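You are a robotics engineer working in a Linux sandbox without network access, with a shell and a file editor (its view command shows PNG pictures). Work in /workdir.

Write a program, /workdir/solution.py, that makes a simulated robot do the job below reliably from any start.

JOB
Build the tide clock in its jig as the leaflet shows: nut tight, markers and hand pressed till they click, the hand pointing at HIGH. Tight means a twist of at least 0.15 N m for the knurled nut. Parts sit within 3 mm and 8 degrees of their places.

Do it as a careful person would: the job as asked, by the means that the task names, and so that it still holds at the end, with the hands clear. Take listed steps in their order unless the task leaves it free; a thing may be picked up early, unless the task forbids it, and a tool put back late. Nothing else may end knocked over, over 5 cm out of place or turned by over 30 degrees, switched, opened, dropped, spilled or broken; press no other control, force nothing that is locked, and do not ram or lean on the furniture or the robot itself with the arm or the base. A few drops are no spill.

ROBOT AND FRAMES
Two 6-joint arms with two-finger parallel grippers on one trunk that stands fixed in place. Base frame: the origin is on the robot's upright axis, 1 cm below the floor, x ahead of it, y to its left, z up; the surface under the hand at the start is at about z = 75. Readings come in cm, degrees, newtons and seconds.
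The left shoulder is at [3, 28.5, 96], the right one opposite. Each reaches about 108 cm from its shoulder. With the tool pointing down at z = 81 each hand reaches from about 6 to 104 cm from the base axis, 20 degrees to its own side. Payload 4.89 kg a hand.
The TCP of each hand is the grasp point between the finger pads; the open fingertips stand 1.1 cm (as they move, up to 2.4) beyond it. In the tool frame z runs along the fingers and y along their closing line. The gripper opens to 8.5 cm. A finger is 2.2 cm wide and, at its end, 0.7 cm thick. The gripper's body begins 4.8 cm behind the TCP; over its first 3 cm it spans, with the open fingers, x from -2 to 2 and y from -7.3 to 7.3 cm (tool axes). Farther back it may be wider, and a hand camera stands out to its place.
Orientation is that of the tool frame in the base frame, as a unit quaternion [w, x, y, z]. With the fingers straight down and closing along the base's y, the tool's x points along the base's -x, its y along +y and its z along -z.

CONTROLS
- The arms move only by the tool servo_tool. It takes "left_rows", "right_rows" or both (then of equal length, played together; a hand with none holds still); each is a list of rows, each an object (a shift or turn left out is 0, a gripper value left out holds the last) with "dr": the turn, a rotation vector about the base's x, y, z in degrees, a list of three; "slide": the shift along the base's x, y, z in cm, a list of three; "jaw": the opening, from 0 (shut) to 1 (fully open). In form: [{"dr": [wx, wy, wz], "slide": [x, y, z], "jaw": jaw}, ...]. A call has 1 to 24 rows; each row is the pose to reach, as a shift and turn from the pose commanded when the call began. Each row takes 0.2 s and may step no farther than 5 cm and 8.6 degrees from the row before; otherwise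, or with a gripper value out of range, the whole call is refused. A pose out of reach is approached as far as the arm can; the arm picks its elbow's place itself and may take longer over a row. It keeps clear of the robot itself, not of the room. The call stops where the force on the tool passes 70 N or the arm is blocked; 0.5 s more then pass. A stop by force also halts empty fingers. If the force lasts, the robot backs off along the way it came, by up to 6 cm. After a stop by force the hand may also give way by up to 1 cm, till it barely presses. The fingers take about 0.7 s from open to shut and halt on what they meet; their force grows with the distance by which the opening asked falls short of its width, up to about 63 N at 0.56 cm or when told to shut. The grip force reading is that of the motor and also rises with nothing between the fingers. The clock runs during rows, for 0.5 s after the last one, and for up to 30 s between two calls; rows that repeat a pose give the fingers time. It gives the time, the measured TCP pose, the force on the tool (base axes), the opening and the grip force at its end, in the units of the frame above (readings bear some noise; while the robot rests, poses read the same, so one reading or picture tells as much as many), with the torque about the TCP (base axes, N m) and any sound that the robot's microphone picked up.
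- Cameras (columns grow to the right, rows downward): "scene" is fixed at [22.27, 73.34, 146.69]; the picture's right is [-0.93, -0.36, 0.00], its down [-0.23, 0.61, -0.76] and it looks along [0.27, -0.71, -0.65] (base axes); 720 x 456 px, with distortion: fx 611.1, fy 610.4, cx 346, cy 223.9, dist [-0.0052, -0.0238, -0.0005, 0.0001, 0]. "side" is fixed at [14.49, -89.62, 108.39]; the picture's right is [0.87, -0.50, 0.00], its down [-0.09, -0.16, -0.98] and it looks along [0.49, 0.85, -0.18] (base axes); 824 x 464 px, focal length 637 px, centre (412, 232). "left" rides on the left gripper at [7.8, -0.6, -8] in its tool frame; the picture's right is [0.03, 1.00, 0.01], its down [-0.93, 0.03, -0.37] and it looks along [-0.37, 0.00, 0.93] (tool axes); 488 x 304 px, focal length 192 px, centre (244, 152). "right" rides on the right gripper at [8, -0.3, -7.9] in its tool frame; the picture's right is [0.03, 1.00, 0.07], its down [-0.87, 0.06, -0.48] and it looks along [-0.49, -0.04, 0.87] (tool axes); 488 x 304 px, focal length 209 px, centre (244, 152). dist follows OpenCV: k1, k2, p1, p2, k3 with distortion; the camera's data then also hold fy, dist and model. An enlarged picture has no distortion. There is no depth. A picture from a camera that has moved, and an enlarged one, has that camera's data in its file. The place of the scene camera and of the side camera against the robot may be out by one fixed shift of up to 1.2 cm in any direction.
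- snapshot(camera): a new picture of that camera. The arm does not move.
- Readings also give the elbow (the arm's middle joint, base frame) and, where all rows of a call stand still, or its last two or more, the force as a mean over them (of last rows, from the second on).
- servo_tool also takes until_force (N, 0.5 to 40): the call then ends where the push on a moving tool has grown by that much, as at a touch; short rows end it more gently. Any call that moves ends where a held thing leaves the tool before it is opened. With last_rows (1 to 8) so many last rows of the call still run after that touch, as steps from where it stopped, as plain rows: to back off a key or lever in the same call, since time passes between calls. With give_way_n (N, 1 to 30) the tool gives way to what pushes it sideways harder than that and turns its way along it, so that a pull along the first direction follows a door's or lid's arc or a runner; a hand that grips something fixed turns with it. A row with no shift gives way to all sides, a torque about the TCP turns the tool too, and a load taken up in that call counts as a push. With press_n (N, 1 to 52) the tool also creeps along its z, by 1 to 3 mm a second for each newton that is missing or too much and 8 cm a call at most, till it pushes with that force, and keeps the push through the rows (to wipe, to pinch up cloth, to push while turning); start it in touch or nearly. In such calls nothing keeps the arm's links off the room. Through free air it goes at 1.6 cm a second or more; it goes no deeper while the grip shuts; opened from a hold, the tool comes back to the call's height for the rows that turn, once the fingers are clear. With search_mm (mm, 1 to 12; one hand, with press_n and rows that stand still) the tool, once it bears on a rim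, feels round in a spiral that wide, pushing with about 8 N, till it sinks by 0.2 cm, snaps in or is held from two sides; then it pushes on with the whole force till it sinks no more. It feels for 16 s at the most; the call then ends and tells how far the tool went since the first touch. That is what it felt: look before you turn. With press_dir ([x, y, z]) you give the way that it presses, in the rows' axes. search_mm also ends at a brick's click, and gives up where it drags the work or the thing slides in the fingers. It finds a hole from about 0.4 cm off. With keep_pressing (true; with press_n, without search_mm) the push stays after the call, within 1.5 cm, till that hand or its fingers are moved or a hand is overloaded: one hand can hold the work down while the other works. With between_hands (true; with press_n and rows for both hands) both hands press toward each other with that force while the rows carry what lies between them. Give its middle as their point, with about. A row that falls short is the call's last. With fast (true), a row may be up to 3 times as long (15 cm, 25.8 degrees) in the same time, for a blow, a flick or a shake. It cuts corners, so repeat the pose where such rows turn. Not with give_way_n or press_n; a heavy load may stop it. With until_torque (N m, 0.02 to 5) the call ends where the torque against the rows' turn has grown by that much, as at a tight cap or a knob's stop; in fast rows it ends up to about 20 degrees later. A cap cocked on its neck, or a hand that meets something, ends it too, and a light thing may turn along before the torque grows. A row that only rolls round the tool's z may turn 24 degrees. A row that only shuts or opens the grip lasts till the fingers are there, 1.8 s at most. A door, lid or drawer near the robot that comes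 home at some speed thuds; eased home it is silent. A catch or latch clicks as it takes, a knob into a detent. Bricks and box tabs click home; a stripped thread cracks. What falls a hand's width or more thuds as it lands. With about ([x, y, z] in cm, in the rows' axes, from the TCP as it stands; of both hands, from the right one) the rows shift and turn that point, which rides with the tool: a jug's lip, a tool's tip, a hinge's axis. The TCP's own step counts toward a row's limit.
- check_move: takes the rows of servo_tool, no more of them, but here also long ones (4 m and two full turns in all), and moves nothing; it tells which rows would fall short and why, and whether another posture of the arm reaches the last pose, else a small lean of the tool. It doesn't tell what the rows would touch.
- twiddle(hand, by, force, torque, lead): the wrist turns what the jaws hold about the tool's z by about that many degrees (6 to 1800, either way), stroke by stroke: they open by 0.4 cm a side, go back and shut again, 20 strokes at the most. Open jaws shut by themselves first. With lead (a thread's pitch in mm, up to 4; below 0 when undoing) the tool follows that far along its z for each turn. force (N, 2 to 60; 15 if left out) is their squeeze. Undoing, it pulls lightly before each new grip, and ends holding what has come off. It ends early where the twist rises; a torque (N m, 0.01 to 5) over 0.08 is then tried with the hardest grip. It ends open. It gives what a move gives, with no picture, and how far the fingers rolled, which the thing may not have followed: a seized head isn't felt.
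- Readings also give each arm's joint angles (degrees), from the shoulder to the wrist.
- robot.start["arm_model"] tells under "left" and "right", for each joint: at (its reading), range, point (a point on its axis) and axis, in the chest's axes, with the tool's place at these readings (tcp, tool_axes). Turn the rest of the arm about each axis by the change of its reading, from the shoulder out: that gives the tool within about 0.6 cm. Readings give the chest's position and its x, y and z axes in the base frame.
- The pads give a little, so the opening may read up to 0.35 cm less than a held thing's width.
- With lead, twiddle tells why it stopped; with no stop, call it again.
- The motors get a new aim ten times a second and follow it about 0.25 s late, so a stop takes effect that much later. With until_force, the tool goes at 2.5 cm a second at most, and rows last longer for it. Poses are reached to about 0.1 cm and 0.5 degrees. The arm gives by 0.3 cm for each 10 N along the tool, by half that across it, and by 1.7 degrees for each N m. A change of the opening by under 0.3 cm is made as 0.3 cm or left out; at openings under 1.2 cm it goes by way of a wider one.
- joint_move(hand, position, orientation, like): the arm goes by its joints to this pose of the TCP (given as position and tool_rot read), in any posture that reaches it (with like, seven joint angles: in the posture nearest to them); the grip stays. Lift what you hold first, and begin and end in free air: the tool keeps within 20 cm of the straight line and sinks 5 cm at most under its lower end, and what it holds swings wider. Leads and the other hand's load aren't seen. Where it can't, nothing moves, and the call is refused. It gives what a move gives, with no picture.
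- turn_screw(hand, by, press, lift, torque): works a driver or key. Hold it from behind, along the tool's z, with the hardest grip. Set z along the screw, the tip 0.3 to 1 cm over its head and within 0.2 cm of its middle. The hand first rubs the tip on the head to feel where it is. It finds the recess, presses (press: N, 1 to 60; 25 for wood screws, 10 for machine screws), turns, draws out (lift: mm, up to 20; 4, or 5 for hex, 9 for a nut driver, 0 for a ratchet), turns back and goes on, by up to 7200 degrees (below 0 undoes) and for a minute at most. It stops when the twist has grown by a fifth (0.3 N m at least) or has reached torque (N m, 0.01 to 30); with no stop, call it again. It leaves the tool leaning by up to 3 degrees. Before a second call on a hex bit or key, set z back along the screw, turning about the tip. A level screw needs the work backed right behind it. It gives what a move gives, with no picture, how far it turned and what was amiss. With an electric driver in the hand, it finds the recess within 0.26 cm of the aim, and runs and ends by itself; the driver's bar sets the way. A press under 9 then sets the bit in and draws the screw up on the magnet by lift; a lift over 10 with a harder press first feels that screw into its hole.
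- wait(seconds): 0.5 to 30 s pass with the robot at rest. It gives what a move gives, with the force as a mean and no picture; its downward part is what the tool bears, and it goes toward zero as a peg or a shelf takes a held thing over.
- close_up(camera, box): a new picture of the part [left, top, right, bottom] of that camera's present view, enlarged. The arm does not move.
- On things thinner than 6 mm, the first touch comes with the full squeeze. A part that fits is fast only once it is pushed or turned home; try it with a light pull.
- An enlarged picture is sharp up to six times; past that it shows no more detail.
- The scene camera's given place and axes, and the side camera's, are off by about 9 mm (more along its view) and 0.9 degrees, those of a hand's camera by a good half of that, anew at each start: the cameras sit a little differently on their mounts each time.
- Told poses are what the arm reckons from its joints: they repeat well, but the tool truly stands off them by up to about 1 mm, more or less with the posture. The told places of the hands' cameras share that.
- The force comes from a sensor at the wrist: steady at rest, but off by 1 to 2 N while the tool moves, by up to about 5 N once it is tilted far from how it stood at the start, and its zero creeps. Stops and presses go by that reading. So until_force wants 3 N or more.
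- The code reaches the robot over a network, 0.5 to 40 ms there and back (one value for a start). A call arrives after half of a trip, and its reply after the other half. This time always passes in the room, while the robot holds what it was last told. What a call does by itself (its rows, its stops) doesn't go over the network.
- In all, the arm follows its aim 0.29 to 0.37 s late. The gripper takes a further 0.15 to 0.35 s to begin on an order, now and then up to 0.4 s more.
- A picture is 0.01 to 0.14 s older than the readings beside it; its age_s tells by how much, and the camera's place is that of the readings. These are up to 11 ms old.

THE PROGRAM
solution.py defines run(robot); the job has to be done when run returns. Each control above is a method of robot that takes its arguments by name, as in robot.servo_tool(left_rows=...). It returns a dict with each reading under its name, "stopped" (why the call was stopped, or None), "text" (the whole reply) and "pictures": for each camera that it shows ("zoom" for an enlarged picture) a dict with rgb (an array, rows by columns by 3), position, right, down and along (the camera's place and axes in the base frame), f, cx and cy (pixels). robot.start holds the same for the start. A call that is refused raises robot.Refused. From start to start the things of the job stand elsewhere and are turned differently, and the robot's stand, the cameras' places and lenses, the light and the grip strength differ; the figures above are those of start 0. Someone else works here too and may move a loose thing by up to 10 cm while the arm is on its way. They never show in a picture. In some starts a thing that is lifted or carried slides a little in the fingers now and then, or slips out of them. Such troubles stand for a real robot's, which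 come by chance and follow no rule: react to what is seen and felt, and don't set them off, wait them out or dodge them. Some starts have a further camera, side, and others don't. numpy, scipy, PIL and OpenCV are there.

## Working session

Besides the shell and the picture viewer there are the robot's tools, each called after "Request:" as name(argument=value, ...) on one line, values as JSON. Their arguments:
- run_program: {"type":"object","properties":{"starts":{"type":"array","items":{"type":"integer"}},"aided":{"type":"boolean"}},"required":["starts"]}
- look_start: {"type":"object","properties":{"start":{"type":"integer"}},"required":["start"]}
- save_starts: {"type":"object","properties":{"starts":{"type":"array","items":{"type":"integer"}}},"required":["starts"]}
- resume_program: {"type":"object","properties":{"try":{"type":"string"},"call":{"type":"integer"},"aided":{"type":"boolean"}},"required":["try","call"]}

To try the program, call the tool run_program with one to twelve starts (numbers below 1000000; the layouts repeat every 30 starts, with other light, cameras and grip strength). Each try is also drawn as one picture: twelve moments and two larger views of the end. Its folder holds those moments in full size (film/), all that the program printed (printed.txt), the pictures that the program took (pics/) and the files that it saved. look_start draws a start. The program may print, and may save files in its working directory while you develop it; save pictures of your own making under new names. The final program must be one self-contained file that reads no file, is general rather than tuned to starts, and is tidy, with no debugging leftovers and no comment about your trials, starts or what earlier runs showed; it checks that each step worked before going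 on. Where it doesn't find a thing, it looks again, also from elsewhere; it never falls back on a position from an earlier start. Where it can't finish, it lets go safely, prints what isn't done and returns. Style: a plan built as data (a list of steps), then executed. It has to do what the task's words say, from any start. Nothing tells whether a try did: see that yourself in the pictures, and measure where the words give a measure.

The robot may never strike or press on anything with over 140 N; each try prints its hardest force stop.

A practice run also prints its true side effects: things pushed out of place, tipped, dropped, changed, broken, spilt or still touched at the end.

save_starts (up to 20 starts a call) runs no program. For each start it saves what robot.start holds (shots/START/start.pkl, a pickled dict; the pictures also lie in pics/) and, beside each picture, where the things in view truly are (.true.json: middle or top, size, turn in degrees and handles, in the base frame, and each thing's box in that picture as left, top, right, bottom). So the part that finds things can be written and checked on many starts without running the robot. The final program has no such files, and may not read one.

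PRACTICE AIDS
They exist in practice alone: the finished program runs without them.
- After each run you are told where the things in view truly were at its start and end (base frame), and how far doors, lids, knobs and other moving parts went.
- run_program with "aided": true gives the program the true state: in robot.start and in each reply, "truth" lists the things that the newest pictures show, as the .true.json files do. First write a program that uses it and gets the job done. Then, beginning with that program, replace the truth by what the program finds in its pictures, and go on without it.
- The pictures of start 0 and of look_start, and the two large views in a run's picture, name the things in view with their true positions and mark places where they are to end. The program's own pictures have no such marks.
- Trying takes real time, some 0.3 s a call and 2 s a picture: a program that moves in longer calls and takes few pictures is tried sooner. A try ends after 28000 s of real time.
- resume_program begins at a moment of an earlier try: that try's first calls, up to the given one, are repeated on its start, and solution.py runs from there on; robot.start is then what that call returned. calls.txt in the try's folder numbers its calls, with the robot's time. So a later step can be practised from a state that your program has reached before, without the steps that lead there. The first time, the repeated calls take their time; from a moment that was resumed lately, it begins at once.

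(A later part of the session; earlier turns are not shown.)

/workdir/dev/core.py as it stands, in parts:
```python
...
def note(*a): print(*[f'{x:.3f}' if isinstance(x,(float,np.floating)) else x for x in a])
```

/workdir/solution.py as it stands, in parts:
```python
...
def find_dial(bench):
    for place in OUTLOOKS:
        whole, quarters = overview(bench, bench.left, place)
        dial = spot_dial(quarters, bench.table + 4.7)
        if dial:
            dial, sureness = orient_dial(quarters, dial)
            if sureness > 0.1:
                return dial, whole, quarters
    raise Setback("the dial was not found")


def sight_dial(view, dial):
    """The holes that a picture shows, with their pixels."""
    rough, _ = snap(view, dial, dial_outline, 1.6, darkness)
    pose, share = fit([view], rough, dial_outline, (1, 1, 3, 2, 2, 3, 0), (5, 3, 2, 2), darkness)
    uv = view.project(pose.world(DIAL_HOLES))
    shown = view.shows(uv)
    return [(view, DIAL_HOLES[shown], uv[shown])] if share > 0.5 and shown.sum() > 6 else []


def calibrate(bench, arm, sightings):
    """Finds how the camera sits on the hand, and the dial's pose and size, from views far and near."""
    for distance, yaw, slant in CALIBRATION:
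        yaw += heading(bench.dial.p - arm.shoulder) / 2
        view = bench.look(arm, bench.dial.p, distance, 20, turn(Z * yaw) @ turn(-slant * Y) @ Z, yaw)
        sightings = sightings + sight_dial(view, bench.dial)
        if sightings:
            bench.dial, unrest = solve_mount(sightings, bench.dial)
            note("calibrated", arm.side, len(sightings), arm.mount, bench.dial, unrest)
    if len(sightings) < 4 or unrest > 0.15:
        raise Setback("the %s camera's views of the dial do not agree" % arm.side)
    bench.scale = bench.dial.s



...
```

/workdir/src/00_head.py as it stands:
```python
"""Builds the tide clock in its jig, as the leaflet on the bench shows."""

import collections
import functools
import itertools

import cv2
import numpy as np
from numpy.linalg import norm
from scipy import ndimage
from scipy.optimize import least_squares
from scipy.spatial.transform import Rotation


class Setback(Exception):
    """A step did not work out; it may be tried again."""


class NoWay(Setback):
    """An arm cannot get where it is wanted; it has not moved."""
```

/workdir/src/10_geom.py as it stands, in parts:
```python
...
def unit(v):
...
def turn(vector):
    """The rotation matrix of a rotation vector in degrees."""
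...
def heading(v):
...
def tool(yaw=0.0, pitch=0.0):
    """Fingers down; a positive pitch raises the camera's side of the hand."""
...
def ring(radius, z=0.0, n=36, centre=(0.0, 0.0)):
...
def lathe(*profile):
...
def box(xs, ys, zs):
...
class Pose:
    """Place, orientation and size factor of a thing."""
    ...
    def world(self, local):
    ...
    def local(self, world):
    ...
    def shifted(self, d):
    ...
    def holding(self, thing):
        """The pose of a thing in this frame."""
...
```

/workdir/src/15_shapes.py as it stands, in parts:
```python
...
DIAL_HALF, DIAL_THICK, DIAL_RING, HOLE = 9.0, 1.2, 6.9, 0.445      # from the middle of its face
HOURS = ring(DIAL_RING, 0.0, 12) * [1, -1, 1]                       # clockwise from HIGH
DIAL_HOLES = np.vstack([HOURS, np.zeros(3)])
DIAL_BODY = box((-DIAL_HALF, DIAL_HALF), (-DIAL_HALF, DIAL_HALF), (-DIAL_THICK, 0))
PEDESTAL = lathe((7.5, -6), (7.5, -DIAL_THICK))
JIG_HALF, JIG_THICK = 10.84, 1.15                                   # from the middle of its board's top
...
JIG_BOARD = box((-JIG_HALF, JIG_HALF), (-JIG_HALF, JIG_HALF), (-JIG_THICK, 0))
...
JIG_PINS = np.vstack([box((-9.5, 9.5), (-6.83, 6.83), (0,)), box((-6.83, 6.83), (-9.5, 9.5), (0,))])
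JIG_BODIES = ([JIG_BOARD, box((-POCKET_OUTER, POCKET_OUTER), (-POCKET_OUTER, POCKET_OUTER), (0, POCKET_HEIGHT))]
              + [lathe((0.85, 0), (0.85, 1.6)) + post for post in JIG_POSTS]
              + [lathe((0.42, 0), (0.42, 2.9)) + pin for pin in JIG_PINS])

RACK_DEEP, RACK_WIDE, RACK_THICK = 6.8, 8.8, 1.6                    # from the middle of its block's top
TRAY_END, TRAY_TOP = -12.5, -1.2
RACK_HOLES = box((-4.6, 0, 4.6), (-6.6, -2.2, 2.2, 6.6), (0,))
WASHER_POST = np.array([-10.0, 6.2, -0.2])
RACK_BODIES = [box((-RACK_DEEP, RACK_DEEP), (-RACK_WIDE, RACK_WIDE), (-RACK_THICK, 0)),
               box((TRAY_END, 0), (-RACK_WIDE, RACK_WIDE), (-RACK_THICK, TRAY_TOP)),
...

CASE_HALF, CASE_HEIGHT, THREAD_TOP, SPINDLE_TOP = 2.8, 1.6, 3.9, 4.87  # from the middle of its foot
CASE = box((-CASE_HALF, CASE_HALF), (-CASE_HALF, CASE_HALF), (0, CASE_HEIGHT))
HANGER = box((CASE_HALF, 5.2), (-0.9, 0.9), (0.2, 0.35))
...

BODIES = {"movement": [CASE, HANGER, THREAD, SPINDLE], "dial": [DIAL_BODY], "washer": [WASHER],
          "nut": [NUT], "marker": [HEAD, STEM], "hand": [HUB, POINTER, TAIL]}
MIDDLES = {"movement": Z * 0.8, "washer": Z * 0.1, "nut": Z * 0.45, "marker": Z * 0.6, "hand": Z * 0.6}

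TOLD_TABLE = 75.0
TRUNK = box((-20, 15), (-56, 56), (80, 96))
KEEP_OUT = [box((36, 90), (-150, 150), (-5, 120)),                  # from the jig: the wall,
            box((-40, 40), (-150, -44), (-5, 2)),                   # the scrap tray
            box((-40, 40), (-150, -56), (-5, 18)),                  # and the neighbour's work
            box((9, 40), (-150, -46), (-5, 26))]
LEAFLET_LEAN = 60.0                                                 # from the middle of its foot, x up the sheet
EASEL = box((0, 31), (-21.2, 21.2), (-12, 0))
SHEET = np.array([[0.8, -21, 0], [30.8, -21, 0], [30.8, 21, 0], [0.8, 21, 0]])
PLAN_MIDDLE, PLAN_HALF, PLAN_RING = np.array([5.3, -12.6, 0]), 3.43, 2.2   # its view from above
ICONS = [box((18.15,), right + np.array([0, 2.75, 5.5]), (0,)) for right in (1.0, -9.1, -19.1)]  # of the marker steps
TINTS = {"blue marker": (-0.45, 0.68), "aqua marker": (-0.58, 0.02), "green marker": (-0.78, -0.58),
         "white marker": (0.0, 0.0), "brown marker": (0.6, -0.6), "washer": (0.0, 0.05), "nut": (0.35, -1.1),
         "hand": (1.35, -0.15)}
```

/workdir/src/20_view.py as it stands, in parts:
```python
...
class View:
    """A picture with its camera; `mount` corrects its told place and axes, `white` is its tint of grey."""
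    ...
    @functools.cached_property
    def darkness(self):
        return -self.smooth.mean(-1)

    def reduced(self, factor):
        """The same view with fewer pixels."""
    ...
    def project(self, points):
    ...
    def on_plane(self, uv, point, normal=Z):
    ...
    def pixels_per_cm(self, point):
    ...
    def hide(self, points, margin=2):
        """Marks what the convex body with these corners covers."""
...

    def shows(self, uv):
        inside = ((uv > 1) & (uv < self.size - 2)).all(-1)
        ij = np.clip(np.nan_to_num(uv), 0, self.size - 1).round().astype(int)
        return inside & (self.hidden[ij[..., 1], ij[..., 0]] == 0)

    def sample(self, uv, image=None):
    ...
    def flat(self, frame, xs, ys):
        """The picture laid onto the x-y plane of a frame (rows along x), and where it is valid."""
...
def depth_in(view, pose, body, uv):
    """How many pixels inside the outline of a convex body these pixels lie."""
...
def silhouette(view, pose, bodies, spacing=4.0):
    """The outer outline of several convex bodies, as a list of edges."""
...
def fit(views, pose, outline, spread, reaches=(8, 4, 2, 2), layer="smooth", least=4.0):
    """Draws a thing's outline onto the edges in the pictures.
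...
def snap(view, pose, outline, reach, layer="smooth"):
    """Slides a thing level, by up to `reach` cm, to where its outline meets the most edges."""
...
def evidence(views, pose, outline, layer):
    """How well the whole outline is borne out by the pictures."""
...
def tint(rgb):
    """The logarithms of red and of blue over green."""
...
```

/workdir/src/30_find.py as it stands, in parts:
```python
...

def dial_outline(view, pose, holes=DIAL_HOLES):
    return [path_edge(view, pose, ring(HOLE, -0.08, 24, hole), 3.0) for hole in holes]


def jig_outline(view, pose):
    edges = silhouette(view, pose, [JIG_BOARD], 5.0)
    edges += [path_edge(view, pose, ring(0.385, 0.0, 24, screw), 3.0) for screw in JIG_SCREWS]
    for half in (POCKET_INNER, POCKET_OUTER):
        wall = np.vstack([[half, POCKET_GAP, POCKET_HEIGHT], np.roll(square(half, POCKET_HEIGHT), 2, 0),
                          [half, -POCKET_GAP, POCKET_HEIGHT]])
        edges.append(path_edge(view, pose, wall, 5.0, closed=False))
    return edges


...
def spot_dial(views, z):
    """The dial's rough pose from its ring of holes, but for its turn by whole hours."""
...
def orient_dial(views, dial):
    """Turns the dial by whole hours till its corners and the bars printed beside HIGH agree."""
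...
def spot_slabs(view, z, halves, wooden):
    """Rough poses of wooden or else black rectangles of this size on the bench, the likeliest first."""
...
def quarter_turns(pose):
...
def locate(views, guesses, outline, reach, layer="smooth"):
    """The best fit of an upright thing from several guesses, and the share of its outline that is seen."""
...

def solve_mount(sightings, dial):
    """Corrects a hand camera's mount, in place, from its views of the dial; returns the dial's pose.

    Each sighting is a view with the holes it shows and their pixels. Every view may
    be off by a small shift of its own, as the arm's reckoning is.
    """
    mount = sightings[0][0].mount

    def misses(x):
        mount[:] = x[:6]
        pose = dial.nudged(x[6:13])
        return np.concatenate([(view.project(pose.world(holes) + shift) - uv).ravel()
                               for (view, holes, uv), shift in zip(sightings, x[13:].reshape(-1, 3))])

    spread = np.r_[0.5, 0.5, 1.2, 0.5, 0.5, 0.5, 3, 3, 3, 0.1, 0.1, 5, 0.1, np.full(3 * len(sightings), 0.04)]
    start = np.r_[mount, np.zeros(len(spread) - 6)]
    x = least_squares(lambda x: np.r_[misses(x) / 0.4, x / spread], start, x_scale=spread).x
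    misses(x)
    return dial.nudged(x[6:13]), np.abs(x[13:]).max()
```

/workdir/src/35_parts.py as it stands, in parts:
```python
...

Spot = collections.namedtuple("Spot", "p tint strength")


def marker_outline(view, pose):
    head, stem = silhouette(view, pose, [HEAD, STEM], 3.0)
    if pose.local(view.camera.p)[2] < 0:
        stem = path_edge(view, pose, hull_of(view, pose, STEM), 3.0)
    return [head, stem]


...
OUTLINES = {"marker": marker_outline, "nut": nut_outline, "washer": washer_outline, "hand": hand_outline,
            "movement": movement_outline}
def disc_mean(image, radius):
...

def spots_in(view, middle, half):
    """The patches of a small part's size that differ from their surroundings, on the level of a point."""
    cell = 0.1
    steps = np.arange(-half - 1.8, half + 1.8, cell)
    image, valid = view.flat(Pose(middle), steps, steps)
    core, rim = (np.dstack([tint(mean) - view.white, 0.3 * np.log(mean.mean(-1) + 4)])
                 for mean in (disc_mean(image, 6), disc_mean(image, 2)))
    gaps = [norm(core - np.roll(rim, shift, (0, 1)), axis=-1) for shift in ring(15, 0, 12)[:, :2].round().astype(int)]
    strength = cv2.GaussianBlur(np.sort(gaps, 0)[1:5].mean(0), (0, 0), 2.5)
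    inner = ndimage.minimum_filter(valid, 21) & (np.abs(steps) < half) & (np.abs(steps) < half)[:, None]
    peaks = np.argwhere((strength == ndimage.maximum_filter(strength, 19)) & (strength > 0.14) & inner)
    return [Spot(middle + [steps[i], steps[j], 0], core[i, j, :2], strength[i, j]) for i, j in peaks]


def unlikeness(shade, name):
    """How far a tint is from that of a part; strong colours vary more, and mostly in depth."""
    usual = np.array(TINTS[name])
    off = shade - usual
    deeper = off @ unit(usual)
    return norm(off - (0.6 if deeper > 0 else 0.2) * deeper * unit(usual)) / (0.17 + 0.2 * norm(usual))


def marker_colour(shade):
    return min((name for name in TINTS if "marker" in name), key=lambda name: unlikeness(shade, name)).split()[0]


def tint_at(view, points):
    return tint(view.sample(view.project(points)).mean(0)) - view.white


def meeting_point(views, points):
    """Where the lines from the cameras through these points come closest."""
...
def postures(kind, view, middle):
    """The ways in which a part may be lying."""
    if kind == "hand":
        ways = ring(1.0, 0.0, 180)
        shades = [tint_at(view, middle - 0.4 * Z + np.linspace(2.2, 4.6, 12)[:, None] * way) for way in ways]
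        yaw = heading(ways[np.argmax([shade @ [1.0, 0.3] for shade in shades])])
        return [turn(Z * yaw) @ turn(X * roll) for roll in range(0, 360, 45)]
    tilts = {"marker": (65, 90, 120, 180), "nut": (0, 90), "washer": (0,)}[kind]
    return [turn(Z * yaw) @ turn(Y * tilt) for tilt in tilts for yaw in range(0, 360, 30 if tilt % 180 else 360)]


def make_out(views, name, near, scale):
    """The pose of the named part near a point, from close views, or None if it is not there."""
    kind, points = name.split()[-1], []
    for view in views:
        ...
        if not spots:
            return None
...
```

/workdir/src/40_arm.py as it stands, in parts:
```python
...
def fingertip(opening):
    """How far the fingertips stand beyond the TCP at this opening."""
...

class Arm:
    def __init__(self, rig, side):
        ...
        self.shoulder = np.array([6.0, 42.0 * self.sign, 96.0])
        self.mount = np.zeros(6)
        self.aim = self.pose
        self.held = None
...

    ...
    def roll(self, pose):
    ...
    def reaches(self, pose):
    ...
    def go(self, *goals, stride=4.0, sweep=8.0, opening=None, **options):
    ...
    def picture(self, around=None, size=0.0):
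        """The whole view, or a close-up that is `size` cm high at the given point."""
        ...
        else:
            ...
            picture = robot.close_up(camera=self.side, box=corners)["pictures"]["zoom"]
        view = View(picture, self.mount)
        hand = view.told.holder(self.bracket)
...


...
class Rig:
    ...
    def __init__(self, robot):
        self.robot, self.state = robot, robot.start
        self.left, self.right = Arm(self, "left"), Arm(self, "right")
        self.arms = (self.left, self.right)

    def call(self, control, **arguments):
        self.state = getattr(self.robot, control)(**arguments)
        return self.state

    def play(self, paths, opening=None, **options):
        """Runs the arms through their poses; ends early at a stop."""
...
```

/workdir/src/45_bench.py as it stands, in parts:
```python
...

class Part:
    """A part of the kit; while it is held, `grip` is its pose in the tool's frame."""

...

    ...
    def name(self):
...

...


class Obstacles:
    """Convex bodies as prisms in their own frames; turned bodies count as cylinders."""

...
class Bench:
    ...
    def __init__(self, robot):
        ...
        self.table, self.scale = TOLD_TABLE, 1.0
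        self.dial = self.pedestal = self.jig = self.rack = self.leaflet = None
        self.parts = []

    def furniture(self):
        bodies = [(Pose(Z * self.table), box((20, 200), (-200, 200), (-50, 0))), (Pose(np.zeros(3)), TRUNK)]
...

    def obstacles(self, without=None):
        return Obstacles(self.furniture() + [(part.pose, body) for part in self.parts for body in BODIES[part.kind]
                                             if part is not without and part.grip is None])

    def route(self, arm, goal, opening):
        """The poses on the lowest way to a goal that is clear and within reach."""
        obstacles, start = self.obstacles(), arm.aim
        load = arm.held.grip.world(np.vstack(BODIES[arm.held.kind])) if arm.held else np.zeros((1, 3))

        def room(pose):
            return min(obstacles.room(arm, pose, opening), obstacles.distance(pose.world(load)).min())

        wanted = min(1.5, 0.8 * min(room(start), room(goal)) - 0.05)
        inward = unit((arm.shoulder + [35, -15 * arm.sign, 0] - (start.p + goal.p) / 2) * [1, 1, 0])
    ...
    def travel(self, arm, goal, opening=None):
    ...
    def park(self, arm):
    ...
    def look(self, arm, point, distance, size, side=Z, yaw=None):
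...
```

View /workdir/v/m.png

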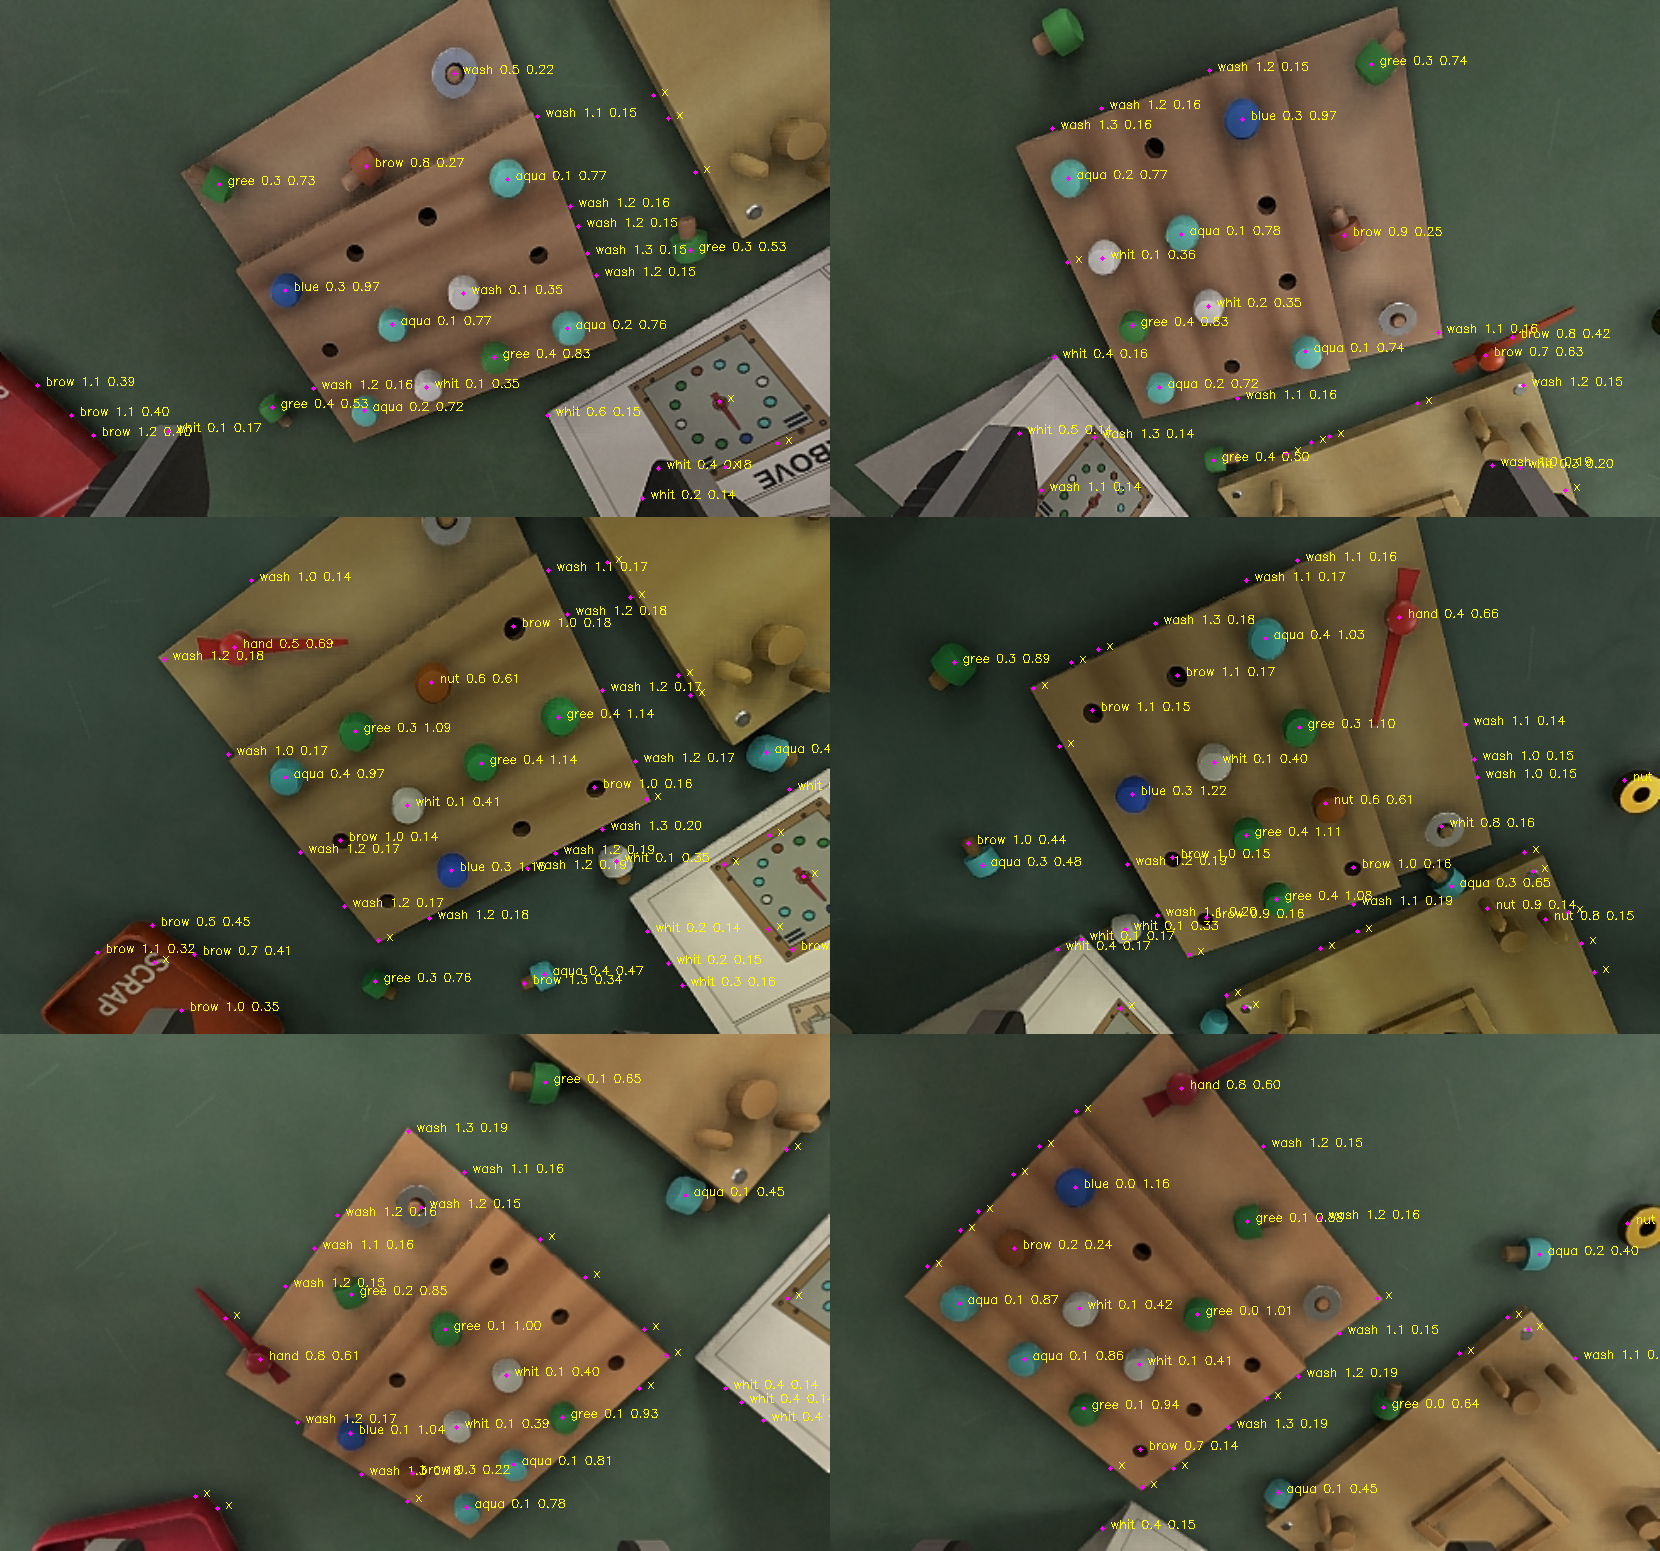

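```bash
cd /workdir && python - <<'E'
s=open('src/35_parts.py').read()
s=s.replace('''Spot = collections.namedtuple("Spot", "p tint strength")
''','''
class Spot:
    """Something small on the bench; it has a name once it has been looked at closely."""

    def __init__(self, p, shade, strength):
        self.p, self.tint, self.strength = p, shade, strength
        self.name = self.seat = None
''')
a=s.index("def spots_in");b=s.index("def unlikeness")
s=s[:a]+'''def spots_in(view, middle, half):
    """The patches of a small part's size that differ from their surroundings, on the level of a point."""
    cell = 0.1
    steps = np.arange(-half - 2.0, half + 2.0, cell)
    image, valid = view.flat(Pose(middle), steps, steps)
    core, fine = (np.dstack([tint(mean) - view.white, 0.3 * np.log(mean.mean(-1) + 4)]).astype(np.float32)
                  for mean in (disc_mean(image, 7), disc_mean(image, 2)))
    around = ring(15, 0, 12)[:, :2].round().astype(int)
    gaps = [norm(core - np.roll(fine, shift, (0, 1)), axis=-1) for shift in around]
    rough = cv2.GaussianBlur(np.sort(gaps, 0)[1:5].mean(0), (0, 0), 2.5)
    inner = ndimage.minimum_filter(valid, 21) & (np.abs(steps) < half) & (np.abs(steps) < half)[:, None]
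    nearby = np.argwhere(np.ones((13, 13))) - 6
    spots = []
    for peak in np.argwhere((rough == ndimage.maximum_filter(rough, 15)) & (rough > 0.1) & inner):
        centres = (peak + nearby)[:, None, ::-1]
        outside = view.sample(centres + around, fine)
        inside = np.array([view.sample(centres + ring(radius, 0, 8)[:, :2], fine) for radius in (4.2, 7.2)])
        gaps = np.sort(norm(inside[:, :, :, None] - outside[:, None], axis=-1), -1)[..., 1:5].mean(-1)
        strength = np.sort(gaps, -1)[..., :3].mean(-1)
        which, best = np.unravel_index(strength.argmax(), strength.shape)
        if strength.max() > 0.14:
            weights = np.maximum(strength[which] - 0.85 * strength.max(), 0)
            place = steps[0] + cell * (peak + np.average(nearby, 0, weights))
            spots.append(Spot(middle + [*place, 0], np.median(inside[which, best, :, :2], 0), strength.max()))
    return [spot for spot in spots
            if not any(norm(other.p - spot.p) < 1.3 and other.strength > spot.strength for other in spots)]


'''+s[b:]
s=s.replace('"marker": (65, 90, 120, 180)','"marker": (0, 65, 90, 120, 180)')
a=s.index("def make_out")
s=s[:a]+'''def make_out(views, near, shade, scale):
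    """The small part of about this tint near a point, from close views, or None."""
    spots = []
    for view in views:
        alike = [spot for spot in spots_in(view, near, 1.8) if norm(spot.tint - shade) < 0.25 + 0.45 * norm(shade)]
        if not alike:
            return None
        spots.append(min(alike, key=lambda spot: norm(spot.p - near) - 3 * spot.strength))
    middle, shade = meeting_point(views, [spot.p for spot in spots]), np.mean([spot.tint for spot in spots], 0)
    coarse = [view.reduced(max(1, round(view.pixels_per_cm(middle) / 20))) for view in views]
    spread, fits = (0.3, 0.3, 0.3, 15, 15, 15, 0), []
    for kind in {name.split()[-1] for name in TINTS if unlikeness(shade, name) < 2.0}:
        for R in postures(kind, views[0], middle):
            guess = Pose(middle - scale * R @ MIDDLES[kind], R, scale)
            pose, share = fit(coarse, guess, OUTLINES[kind], spread, (5, 3, 2), "hues")
            fits.append((evidence(coarse, pose, OUTLINES[kind], "hues") * share ** 0.5, kind, pose))
    if not fits:
        return None
    _, kind, pose = max(fits, key=lambda found: found[0])
    pose, share = fit(views, pose, OUTLINES[kind], spread, (5, 3, 2), "hues")
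    note("made out", kind, pose, share, shade)
    return Part(kind, pose, marker_colour(shade) if kind == "marker" else None) if share > 0.5 else None


'''
b=open('src/45_bench.py').read()
i=b.index("class Part:");j=b.index("class Obstacles")
s=s.replace("def marker_outline",b[i:j]+"def marker_outline",1)
b=b[:i]+b[j:]
open('src/35_parts.py','w').write(s)

b=b.replace('''        self.dial = self.pedestal = self.jig = self.rack = self.leaflet = None
        self.parts = []
''','''        self.dial = self.pedestal = self.jig = self.rack = self.leaflet = None
        self.parts, self.spots = [], []
        self.arm = self.left
''')
i=b.index("    def obstacles(");j=b.index("    def route(")
b=b[:i]+'''    def obstacles(self, without=None):
        """All that stands fast: the furniture, the parts that are known and those seated in the rack."""
        bodies = [(part.pose, body) for part in self.parts for body in BODIES[part.kind]
                  if part is not without and part.grip is None]
        return Obstacles(self.furniture() + bodies + [(spot.seat.pose, BODIES[spot.seat.kind][0])
                                                      for spot in self.spots if spot.seat])

    def litter(self):
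        """The loose things, which would give way to a touch."""
        return Obstacles([(Pose(np.zeros(3)), TRUNK)] + [(Pose(spot.p), LUMP) for spot in self.spots
                                                         if not spot.seat and spot.name != "nothing"])

'''+b[j:]
b=b.replace('''        """The poses on the lowest way to a goal that is clear and within reach."""
        obstacles, start = self.obstacles(), arm.aim''','''        """The corners of the ways to a goal that are clear and within reach, the lowest first."""
        fields, start = (self.obstacles(), self.litter()), arm.aim''')
b=b.replace('''            return min(obstacles.room(arm, pose, opening), obstacles.distance(pose.world(load)).min())''','''            return min(min(field.room(arm, pose, opening), field.distance(pose.world(load)).min()) for field in fields)''')
b=b.rstrip('\n')+'''

    def touch(self, arm, point):
        """The height of the level surface at about this point, felt with the shut fingers."""
        obstacles = self.obstacles()
        for pose in fingertip_poses(arm, point):
            if obstacles.room(arm, pose.shifted(0.6 * Z), 0.0) > 0.3:
                self.travel(arm, pose.shifted(2 * Z), 0.0)
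                if not arm.go(pose.shifted(-0.8 * Z), stride=0.2, until_force=4)["stopped"]:
                    raise Setback("nothing was felt where a surface was seen")
                height = arm.pose.world(pad_rim(0.0))[:, 2].min()
                arm.shift(4 * Z)
                return height
        raise NoWay("the %s arm cannot touch that place" % arm.side)


def fingertip_poses(arm, point):
    """Poses within reach that set the shut fingers on a point, the most upright and nearest first."""
    poses = [(abs(pitch), pinch(point, tool(yaw, pitch), 0.0, 0.0))
             for pitch in (0, -10, 10, -20, 20, -30, 30) for yaw in range(-180, 180, 15)]
    poses.sort(key=lambda entry: entry[0] + abs(arm.roll(entry[1]) - arm.roll(arm.aim)) / 40)
    return (pose for _, pose in poses if arm.reaches(pose.shifted(-2 * Z)) and arm.reaches(pose.shifted(4 * Z)))


'''
open('src/45_bench.py','w').write(b)

s=open('src/40_arm.py').read()
s=s.replace('''class Arm:''','''def pad_rim(opening):
    """The rim of a finger pad, with its rounded corners, midway between the fingers."""
    arc, tip = np.radians(np.linspace(0, 90, 16)), fingertip(opening)
    half = np.vstack([np.c_[np.linspace(0, 0.75, 16), np.full(16, tip)],
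                      np.c_[0.75 + 0.35 * np.sin(arc), tip - 0.35 + 0.35 * np.cos(arc)],
                      np.c_[np.full(50, 1.1), np.linspace(tip - 0.35, tip - 3.0, 50)]])
    return np.insert(np.vstack([half, half * [-1, 1]]), 1, 0.0, axis=1)


def pinch(point, R, dip, width):
    """The pose at which the pads reach `dip` below a point and are centred on it at its level."""
    rim, ahead = pad_rim(width) @ R.T, np.cross(R[:, 1], Z)
    level = rim[:, 2].min() + dip
    chord = rim[rim[:, 2] <= level + 1e-3] @ ahead
    return Pose(point - level * Z - ahead * (chord.min() + chord.max()) / 2, R)


class Arm:''')
s=s.replace("        self.mount = np.zeros(6)\n","        self.mount, self.white, self.calibrated = np.zeros(6), np.zeros(2), False\n").replace("View(picture, self.mount)","View(picture, self.mount, self.white)")
s=s.replace('''        self.robot, self.state = robot, robot.start
''','''        self.robot, self.state, self.clicks = robot, robot.start, 0
''').replace('''        return self.state

''','''        self.clicks += any(sound in str(self.state.get("heard")) for sound in ("snap", "click"))
        return self.state

''')
open('src/40_arm.py','w').write(s)
s=open('src/15_shapes.py').read()
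s=s.replace("\nTOLD_TABLE","LUMP = lathe((1.1, -1), (1.1, 1))                                   # a loose thing not yet made out\n\nTOLD_TABLE")
s=s.replace('''"brown marker": (0.6, -0.6), "washer": (0.0, 0.05), "nut": (0.35, -1.1),
         "hand": (1.35, -0.15)}''','''"brown marker": (0.6, -0.65), "washer": (0.0, 0.05), "nut": (0.3, -1.0),
         "hand": (1.3, -0.15)}''')
open('src/15_shapes.py','w').write(s)
s=open('src/30_find.py').read()
s=s.replace("def solve_mount(sightings, dial):","def solve_mount(sightings, dial, felt=None):")
s=s.replace("be off by a small shift of its own, as the arm's reckoning is.","be off by a small shift of its own, as the arm's reckoning is. `felt` is a point of\n    the dial's face that the fingers have touched.")
s=s.replace('''        return np.concatenate([(view.project(pose.world(holes) + shift) - uv).ravel()
                               for (view, holes, uv), shift in zip(sightings, x[13:].reshape(-1, 3))])''','''        seen = [(view.project(pose.world(holes) + shift) - uv).ravel()
                for (view, holes, uv), shift in zip(sightings, x[13:].reshape(-1, 3))]
        return np.concatenate(seen + [[0.0 if felt is None else 30 * pose.local(felt)[2]]])''')
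open('src/30_find.py','w').write(s)
s=open('src/00_head.py').read().replace("import collections\n","");open('src/00_head.py','w').write(s)
E
cat > src/50_survey.py <<'E'
# ---------------------------------------------------------------- taking stock

OUTLOOKS = ((56, 27), (78, 30), (40, 30), (58, -5), (58, 50), (58, -35))
CALIBRATION = ((32, 0, 0), (22, 70, 30), (22, -70, 30), (15, 0, 12))  # distance, hand's yaw, slant of the view
PATCHES = ((-12, -22), (10, -26), (-14, 18), (8, 18), (0, 0))         # of the bench, from the jig


def find_dial(bench, arm):
    """Looks over the bench for the dial; returns the first sighting of its holes."""
    for x, y in OUTLOOKS:
        view = bench.look(arm, np.array([x, y, bench.table + 4.0]), 54, 44, Z - 0.2 * X, 0.0)
        for height in (4.7, 1.2):
            dial = spot_dial([view], bench.table + height)
            if dial:
                near = arm.picture(dial.p, 28)
                dial, sureness = orient_dial([near], spot_dial([near], dial.p[2]) or dial)
                sightings = sight_dial(near, dial)
                note("dial", dial, sureness, len(sightings))
                if sureness > 0.05 and sightings:
                    bench.dial = dial
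                    return sightings
    raise Setback("the dial was not found")


def sight_dial(view, dial):
    """The holes that a picture shows, with their pixels."""
    rough, _ = snap(view, dial, dial_outline, 1.6, "darkness")
    pose, share = fit([view], rough, dial_outline, (1, 1, 3, 2, 2, 3, 0), (5, 3, 2, 2), "darkness")
    uv = view.project(pose.world(DIAL_HOLES))
    shown = view.shows(uv)
    return [(view, DIAL_HOLES[shown], uv[shown])] if share > 0.5 and shown.sum() > 6 else []


def calibrate(bench, arm, sightings):
    """Finds how the camera sits on the hand, and the dial's pose and size, from views far and near."""
    for distance, yaw, slant in CALIBRATION:
        yaw += heading(bench.dial.p - arm.shoulder) / 2
        view = bench.look(arm, bench.dial.p, distance, 20, turn(Z * yaw) @ turn(-slant * Y) @ Z, yaw)
        sightings = sightings + sight_dial(view, bench.dial)
        if sightings:
            bench.dial, _ = solve_mount(sightings, bench.dial)
    if len(sightings) < 4:
        raise Setback("the %s camera lost sight of the dial" % arm.side)
    bench.dial, unrest = solve_mount(sightings, bench.dial, feel_dial(bench, arm))
    views = [sighting[0] for sighting in sightings]
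    bench.dial, sureness = orient_dial(views, bench.dial)
    arm.white += np.median([tint_at(view, bench.dial.world(ring(5.8))) for view in views], 0)
    note("calibrated", arm.side, len(sightings), arm.mount, bench.dial, unrest, sureness, arm.white)
    if unrest > 0.2:
        raise Setback("the %s camera's views of the dial do not agree" % arm.side)
    bench.dial = Pose(bench.dial.p, turn(Z * bench.dial.yaw), bench.dial.s)
    bench.scale, arm.calibrated = bench.dial.s, True


def feel_dial(bench, arm):
    point = bench.dial.p + 3.4 * unit((arm.shoulder - bench.dial.p) * [1, 1, 0])
    return np.r_[point[:2], bench.touch(arm, point)]


def spot_jig(bench, arm):
    """The rough pose of the jig, which is told from other boards by its pocket and screws."""
    top, scale = bench.table + JIG_THICK, bench.dial.s
    for step in ((0, -22), (0, 22), (-20, -10), (20, -10)):
        view = bench.look(arm, np.r_[bench.dial.p[:2] + step, top], 54, 44, Z - 0.2 * X, 0.0)
        for board in spot_slabs(view, top, [JIG_HALF * scale] * 2, True):
            jig, share = locate([view], quarter_turns(Pose(board.p, board.R, scale)), jig_outline, 2.5)
            note("jig?", jig, share)
            if share > 0.65:
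                return min(quarter_turns(jig), key=lambda pose: abs(pose.yaw))
    raise Setback("the jig was not found")


def from_two_sides(bench, arm, point, distance, size, spread=0.4):
    """Two views of a point, from either side of the arm's way to it."""
    ahead = unit((point - arm.shoulder) * [1, 1, 0])
    return [bench.look(arm, point, distance, size, Z - 0.2 * ahead + side * np.cross(Z, ahead))
            for side in (spread, -spread)]


def find_jig(bench, arm):
    views = from_two_sides(bench, arm, bench.jig.p, 30, 30)
    jig, share = locate(views, quarter_turns(bench.jig), jig_outline, 3.0)
    note("jig", jig, share)
    if share < 0.7:
        raise Setback("the jig could not be measured")
    bench.jig, bench.table = jig, jig.p[2] - JIG_THICK * jig.s


def behind_jig(bench):
    """Where an easel would stand if it were set close behind the jig."""
    foot = bench.jig.world([JIG_HALF + 1.5, 0, -JIG_THICK])
    return Pose(foot, bench.jig.R @ turn(-LEAFLET_LEAN * Y))


def find_leaflet(bench, arm):
    guess = behind_jig(bench).shifted(bench.jig.R @ (2.5 * X))
    views = [bench.look(arm, guess.world([13, 0, 0]), 45, 40, bench.jig.R @ [-0.8, side, 0.8]) for side in (0.3, -0.3)]
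    fits = []
    for yaw in (0, -4, 4):
        rough, _ = snap(views[0], Pose(guess.p, turn(Z * yaw) @ guess.R), leaflet_outline, 7.0, "darkness")
        fits.append(fit(views, rough, leaflet_outline, (3, 3, 0.2, 1, 1, 6, 0.02), (12, 6, 3, 2), "darkness"))
    pose, share = max(fits, key=lambda found: found[1])
    note("leaflet", bench.jig.holding(pose), share)
    if share < 0.4:
        raise Setback("the leaflet was not found")
    bench.leaflet = pose


def read_leaflet(bench, arm):
    """The marker steps in their order, each a list of (hour, colour)."""
    view = bench.look(arm, bench.leaflet.world(PLAN_MIDDLE), 36, 10, bench.jig.R @ [-0.8, 0.1, 0.9])
    sheet, _ = snap(view, bench.leaflet, plan_outline, 1.2, "darkness")
    sheet, share = fit([view], sheet, plan_outline, (0.5, 0.5, 0.5, 1, 1, 1, 0), (4, 2), "darkness")
    paper = tint_at(view, sheet.world(PLAN_MIDDLE + box((-2, 0, 2), (-4.4, 4.4), (0,))))
    shades = [tint_at(view, sheet.world(PLAN_MIDDLE + dot + ring(0.08, 0, 8))) - paper
              for dot in HOURS * PLAN_RING / DIAL_RING]
    colours = [marker_colour(shade) for shade in shades]
    view = arm.picture(bench.leaflet.world(np.mean(ICONS, (0, 1))), 22)
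    icons = [{marker_colour(tint_at(view, bench.leaflet.world(icon + ring(0.2, 0, 8))) - paper) for icon in panel}
             for panel in ICONS]
    note("leaflet reads", share, colours, icons, np.array(shades).ravel())
    step_of = {colour: next((k for k, panel in enumerate(icons) if colour in panel), None) for colour in colours}
    if share < 0.6 or None in step_of.values() or sorted(map(colours.count, step_of)) != [1, 1, 2, 4, 4]:
        raise Setback("the leaflet could not be read")
    return [[(hour, colour) for hour, colour in enumerate(colours) if step_of[colour] == k] for k in range(len(icons))]


def take_stock(bench):
    """Finds the dial, the jig and the leaflet, and returns the leaflet's marker steps."""
    arm = bench.left
    for each in bench.rig.arms:
        each.shift(Z * max(0.0, 112.0 - each.pose.p[2]))
    bench.park(bench.right)
    sightings = find_dial(bench, arm)
    bench.pedestal = bench.dial
    bench.jig = spot_jig(bench, arm)
    bench.leaflet = behind_jig(bench)
    calibrate(bench, arm, sightings)
    bench.pedestal = bench.dial
    find_jig(bench, arm)
    find_leaflet(bench, arm)
    return read_leaflet(bench, arm)


def use(bench, arm):
    """Lets one arm work alone; it measures the dial in the jig for itself."""
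    if bench.arm is not arm:
        bench.park(bench.left if arm is bench.right else bench.right)
        if arm.calibrated:
            measure_dial(bench, arm)
        else:
            calibrate(bench, arm, sight_dial(bench.look(arm, bench.dial.p, 48, 24, Z - 0.2 * X), bench.dial))
        bench.arm = arm


def measure_dial(bench, arm):
    views = from_two_sides(bench, arm, bench.dial.p, 22, 21)
    rough, _ = snap(views[0], bench.dial, face_outline, 1.6)
    pose, share = fit(views, rough, face_outline, (1, 1, 0.5, 3, 3, 4, 0), (8, 4, 2, 2))
    note("dial measured", arm.side, pose, share)
    if share < 0.5:
        raise Setback("the dial is not where it was")
    bench.dial = pose if pose.tilt > 0.7 else Pose(pose.p, turn(Z * pose.yaw), pose.s)


def patches(bench, arm, near):
    """Views of the bench from above, patch by patch outward from a point, and then from aslant."""
    points = [np.r_[(bench.jig.p + bench.jig.R @ [x, y, 0])[:2], bench.table + 1.0] for x, y in PATCHES]
    points.sort(key=lambda point: norm(point - near))
    for slant in ([-0.1, 0, 1], [-0.4, -0.45, 1], [-0.3, 0.45, 1]):
        for point in points:
            try:
                yield point, bench.look(arm, point, 36, 32, bench.jig.R @ slant, bench.jig.yaw)
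            except NoWay:
                continue


def find_movement(bench, arm):
    bench.parts = [part for part in bench.parts if part.kind != "movement"]
    for _, view in patches(bench, arm, bench.jig.world([-15, 15, 0])):
        for slab in spot_slabs(view, bench.table + 1.2, [CASE_HALF * bench.scale + 0.1] * 2, False):
            foot = slab.p + Z * (JIG_THICK * bench.scale * (np.abs(bench.jig.local(slab.p)).max() < JIG_HALF) - 1.2)
            views = from_two_sides(bench, arm, foot + 1.5 * Z, 22, 13)
            pose, share = locate(views, quarter_turns(Pose(foot, slab.R, bench.scale)), movement_outline, 1.2, "hues")
            note("movement", pose, share)
            if share > 0.6:
                bench.parts.append(Part("movement", pose))
                return bench.parts[-1]
    raise Setback("the movement was not found")


def find_rack(bench, arm):
    scale, top = bench.scale, bench.table + RACK_THICK * bench.scale
    middle = (RACK_DEEP + TRAY_END) / 2
    for x, y in ((-2, -24), (-12, -24), (-12, 0)):
        view = bench.look(arm, bench.jig.world([x, y, 0]), 38, 36, Z - 0.1 * X, bench.jig.yaw)
        view.hide(bench.jig.world(np.vstack(JIG_BODIES)))
        for board in spot_slabs(view, top - 0.4, scale * np.array([RACK_DEEP - middle, RACK_WIDE]), True):
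            guesses = [Pose(pose.world([-middle, 0, 0.4]), pose.R, scale) for pose in quarter_turns(board)]
            rack, share = locate(from_two_sides(bench, arm, board.p, 28, 28), guesses, rack_outline, 2.5)
            note("rack", rack, share, rack.p[2] - top)
            if share > 0.75:
                bench.rack = rack
                return
    raise Setback("the rack was not found")


def note_spots(bench, view, middle):
    """Brings the list of small things up to date for all that a view shows."""
    for pose, body in ((bench.leaflet, EASEL * [1, 1, 0]), *((part.pose, body) for part in bench.parts
                                                             for body in BODIES[part.kind])):
        view.cover(pose.world(body))
    seats = [Part("marker", Pose(bench.rack.world(hole), None, bench.scale)) for hole in RACK_HOLES]
    seats.append(Part("washer", Pose(bench.rack.world(WASHER_POST), None, bench.scale)))
    ground, fresh = Obstacles(bench.floors()), []
    for spot in spots_in(view, middle, 30):
        uv = view.project(spot.p)
        x, y, _ = bench.jig.holding(Pose(spot.p)).p
        if view.covered(uv) or not (-32 < x < 34 and -44 < y < 42):
            continue
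        seat = min(seats, key=lambda seat: norm(view.on_plane(uv, seat.middle) - seat.middle))
        if norm(view.on_plane(uv, seat.middle) - seat.middle) < 0.7:
            if not stands_there(view, seat):
                continue
            spot.p, spot.seat = seat.middle, seat
            seat.colour = marker_colour(spot.tint) if seat.kind == "marker" else None
            spot.name = seat.name
        else:
            spot.p = view.on_plane(uv, Z * (ground.top(spot.p + 8 * Z) + 0.8))
        fresh.append(spot)
    bench.spots = fresh + [old for old in bench.spots if not view.shows(view.project(old.p + ring(2.0, 0, 8))).all()
                           and all(norm((old.p - new.p)[:2]) > 1.3 for new in fresh)]


def stands_there(view, part):
    """Whether a picture shows the upright part at its pose."""
    outline = head_outline if part.kind == "marker" else OUTLINES[part.kind]
    pose, share = fit([view], part.pose, outline, (0.1, 0.1, 0, 0, 0, 0, 0), (3, 2), "hues", 6.0)
    return share > 0.6 and norm(pose.p - part.pose.p) < 0.35


def seek(bench, arm, name, near=None):
    """Finds a loose part by name, looking over more and more of the bench."""
    near = bench.rack.p if near is None else near
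    for patch in itertools.chain([None], patches(bench, arm, near)):
        if patch:
            note_spots(bench, patch[1], patch[0])
        likely = [spot for spot in bench.spots
                  if spot.name == name or (spot.name is None and unlikeness(spot.tint, name) < 1.3)]
        for spot in sorted(likely, key=lambda s: (s.name is None, unlikeness(s.tint, name) - 2 * s.strength))[:4]:
            part = spot.seat or examine(bench, arm, spot)
            spot.name = part.name if part else "nothing"
            if spot.name == name:
                bench.spots = [other for other in bench.spots if norm(other.p - spot.p) > 1.5]
                return part
    raise Setback("no %s was found" % name)


def examine(bench, arm, spot):
    try:
        size = 12 if unlikeness(spot.tint, "hand") < 1.3 else 7
        return make_out(from_two_sides(bench, arm, spot.p, 19, size, 0.35), spot.p, spot.tint, bench.scale)
    except NoWay:
        return None


def look_over_parts(bench):
    use(bench, bench.right)
    find_rack(bench, bench.right)
    for point, view in itertools.islice(patches(bench, bench.right, bench.rack.p), 2):
        note_spots(bench, view, point)


E
python - <<'E'
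s=open('/workdir/src/20_view.py').read()
s=s.replace('''    def shows(self, uv):''','''    def shows(self, uv):''')
open('/workdir/src/20_view.py','w').write(s)
s=open('/workdir/src/50_survey.py').read()
s=s.replace('''    for pose, body in ((bench.leaflet, EASEL * [1, 1, 0]), *((part.pose, body) for part in bench.parts
                                                             for body in BODIES[part.kind])):
        view.cover(pose.world(body))
''','''    known = [(bench.leaflet, SHEET)] + [(part.pose, body) for part in bench.parts for body in BODIES[part.kind]
                                        if body is not CASE and body is not HANGER]
''').replace("if view.covered(uv) or not (","if any(depth_in(view, *thing, uv) > 0 for thing in known) or not (")
open('/workdir/src/50_survey.py','w').write(s)
s=open('/workdir/src/30_find.py').read()
s=s.replace('''def dial_outline(view, pose, holes=DIAL_HOLES):''','def dial_outline(view, pose):').replace("3.0) for hole in holes]","3.0) for hole in DIAL_HOLES]")
s=s.replace('''def jig_outline''','''def face_outline(view, pose):
    return dial_outline(view, pose) + silhouette(view, pose, [DIAL_BODY], 4.0)


def jig_outline''',1)
open('/workdir/src/30_find.py','w').write(s)
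s=open('/workdir/src/45_bench.py').read()
a=s.index("    def furniture");b=s.index("    def obstacles")
s=s[:a]+'''    def floors(self):
        """The level things on which a part may lie, as far as they are known."""
        things = [(Pose(Z * self.table), TOP), (self.pedestal, PEDESTAL), (self.dial, DIAL_BODY),
                  (self.jig, JIG_BOARD), (self.rack, RACK_BLOCK), (self.rack, TRAY)]
        return [(pose, body) for pose, body in things if pose]

    def furniture(self):
        room = self.jig and Pose(self.jig.p, self.jig.R)
        things = [(self.jig, JIG_FITTINGS), (room, KEEP_OUT), (self.rack, PEG), (self.leaflet, [EASEL]),
                  (Pose(np.zeros(3)), [TRUNK])]
        return self.floors() + [(pose, body) for pose, bodies in things if pose for body in bodies]

'''+s[b:]
open('/workdir/src/45_bench.py','w').write(s)
s=open('/workdir/src/15_shapes.py').read()
s=s.replace("JIG_BODIES = ([JIG_BOARD, box","JIG_FITTINGS = ([box").replace("              + [lathe((0.85","                + [lathe((0.85").replace("              + [lathe((0.42","                + [lathe((0.42")
a=s.index("RACK_BODIES");b=s.index("\nCASE_HALF")
s=s[:a]+'''RACK_BLOCK = box((-RACK_DEEP, RACK_DEEP), (-RACK_WIDE, RACK_WIDE), (-RACK_THICK, 0))
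TRAY = box((TRAY_END, 0), (-RACK_WIDE, RACK_WIDE), (-RACK_THICK, TRAY_TOP))
PEG = [lathe((0.6, -1), (0.6, 0)) + WASHER_POST, lathe((0.3, 0), (0.3, 0.5)) + WASHER_POST]
'''+s[b:]
s=s.replace("TRUNK = box","TOP = box((20, 200), (-200, 200), (-50, 0))\nTRUNK = box")
open('/workdir/src/15_shapes.py','w').write(s)
s=open('/workdir/src/50_survey.py').read().replace("np.vstack(JIG_BODIES)","np.vstack([JIG_BOARD, *JIG_FITTINGS])");open('/workdir/src/50_survey.py','w').write(s)
E
```

```text
(no output)
```

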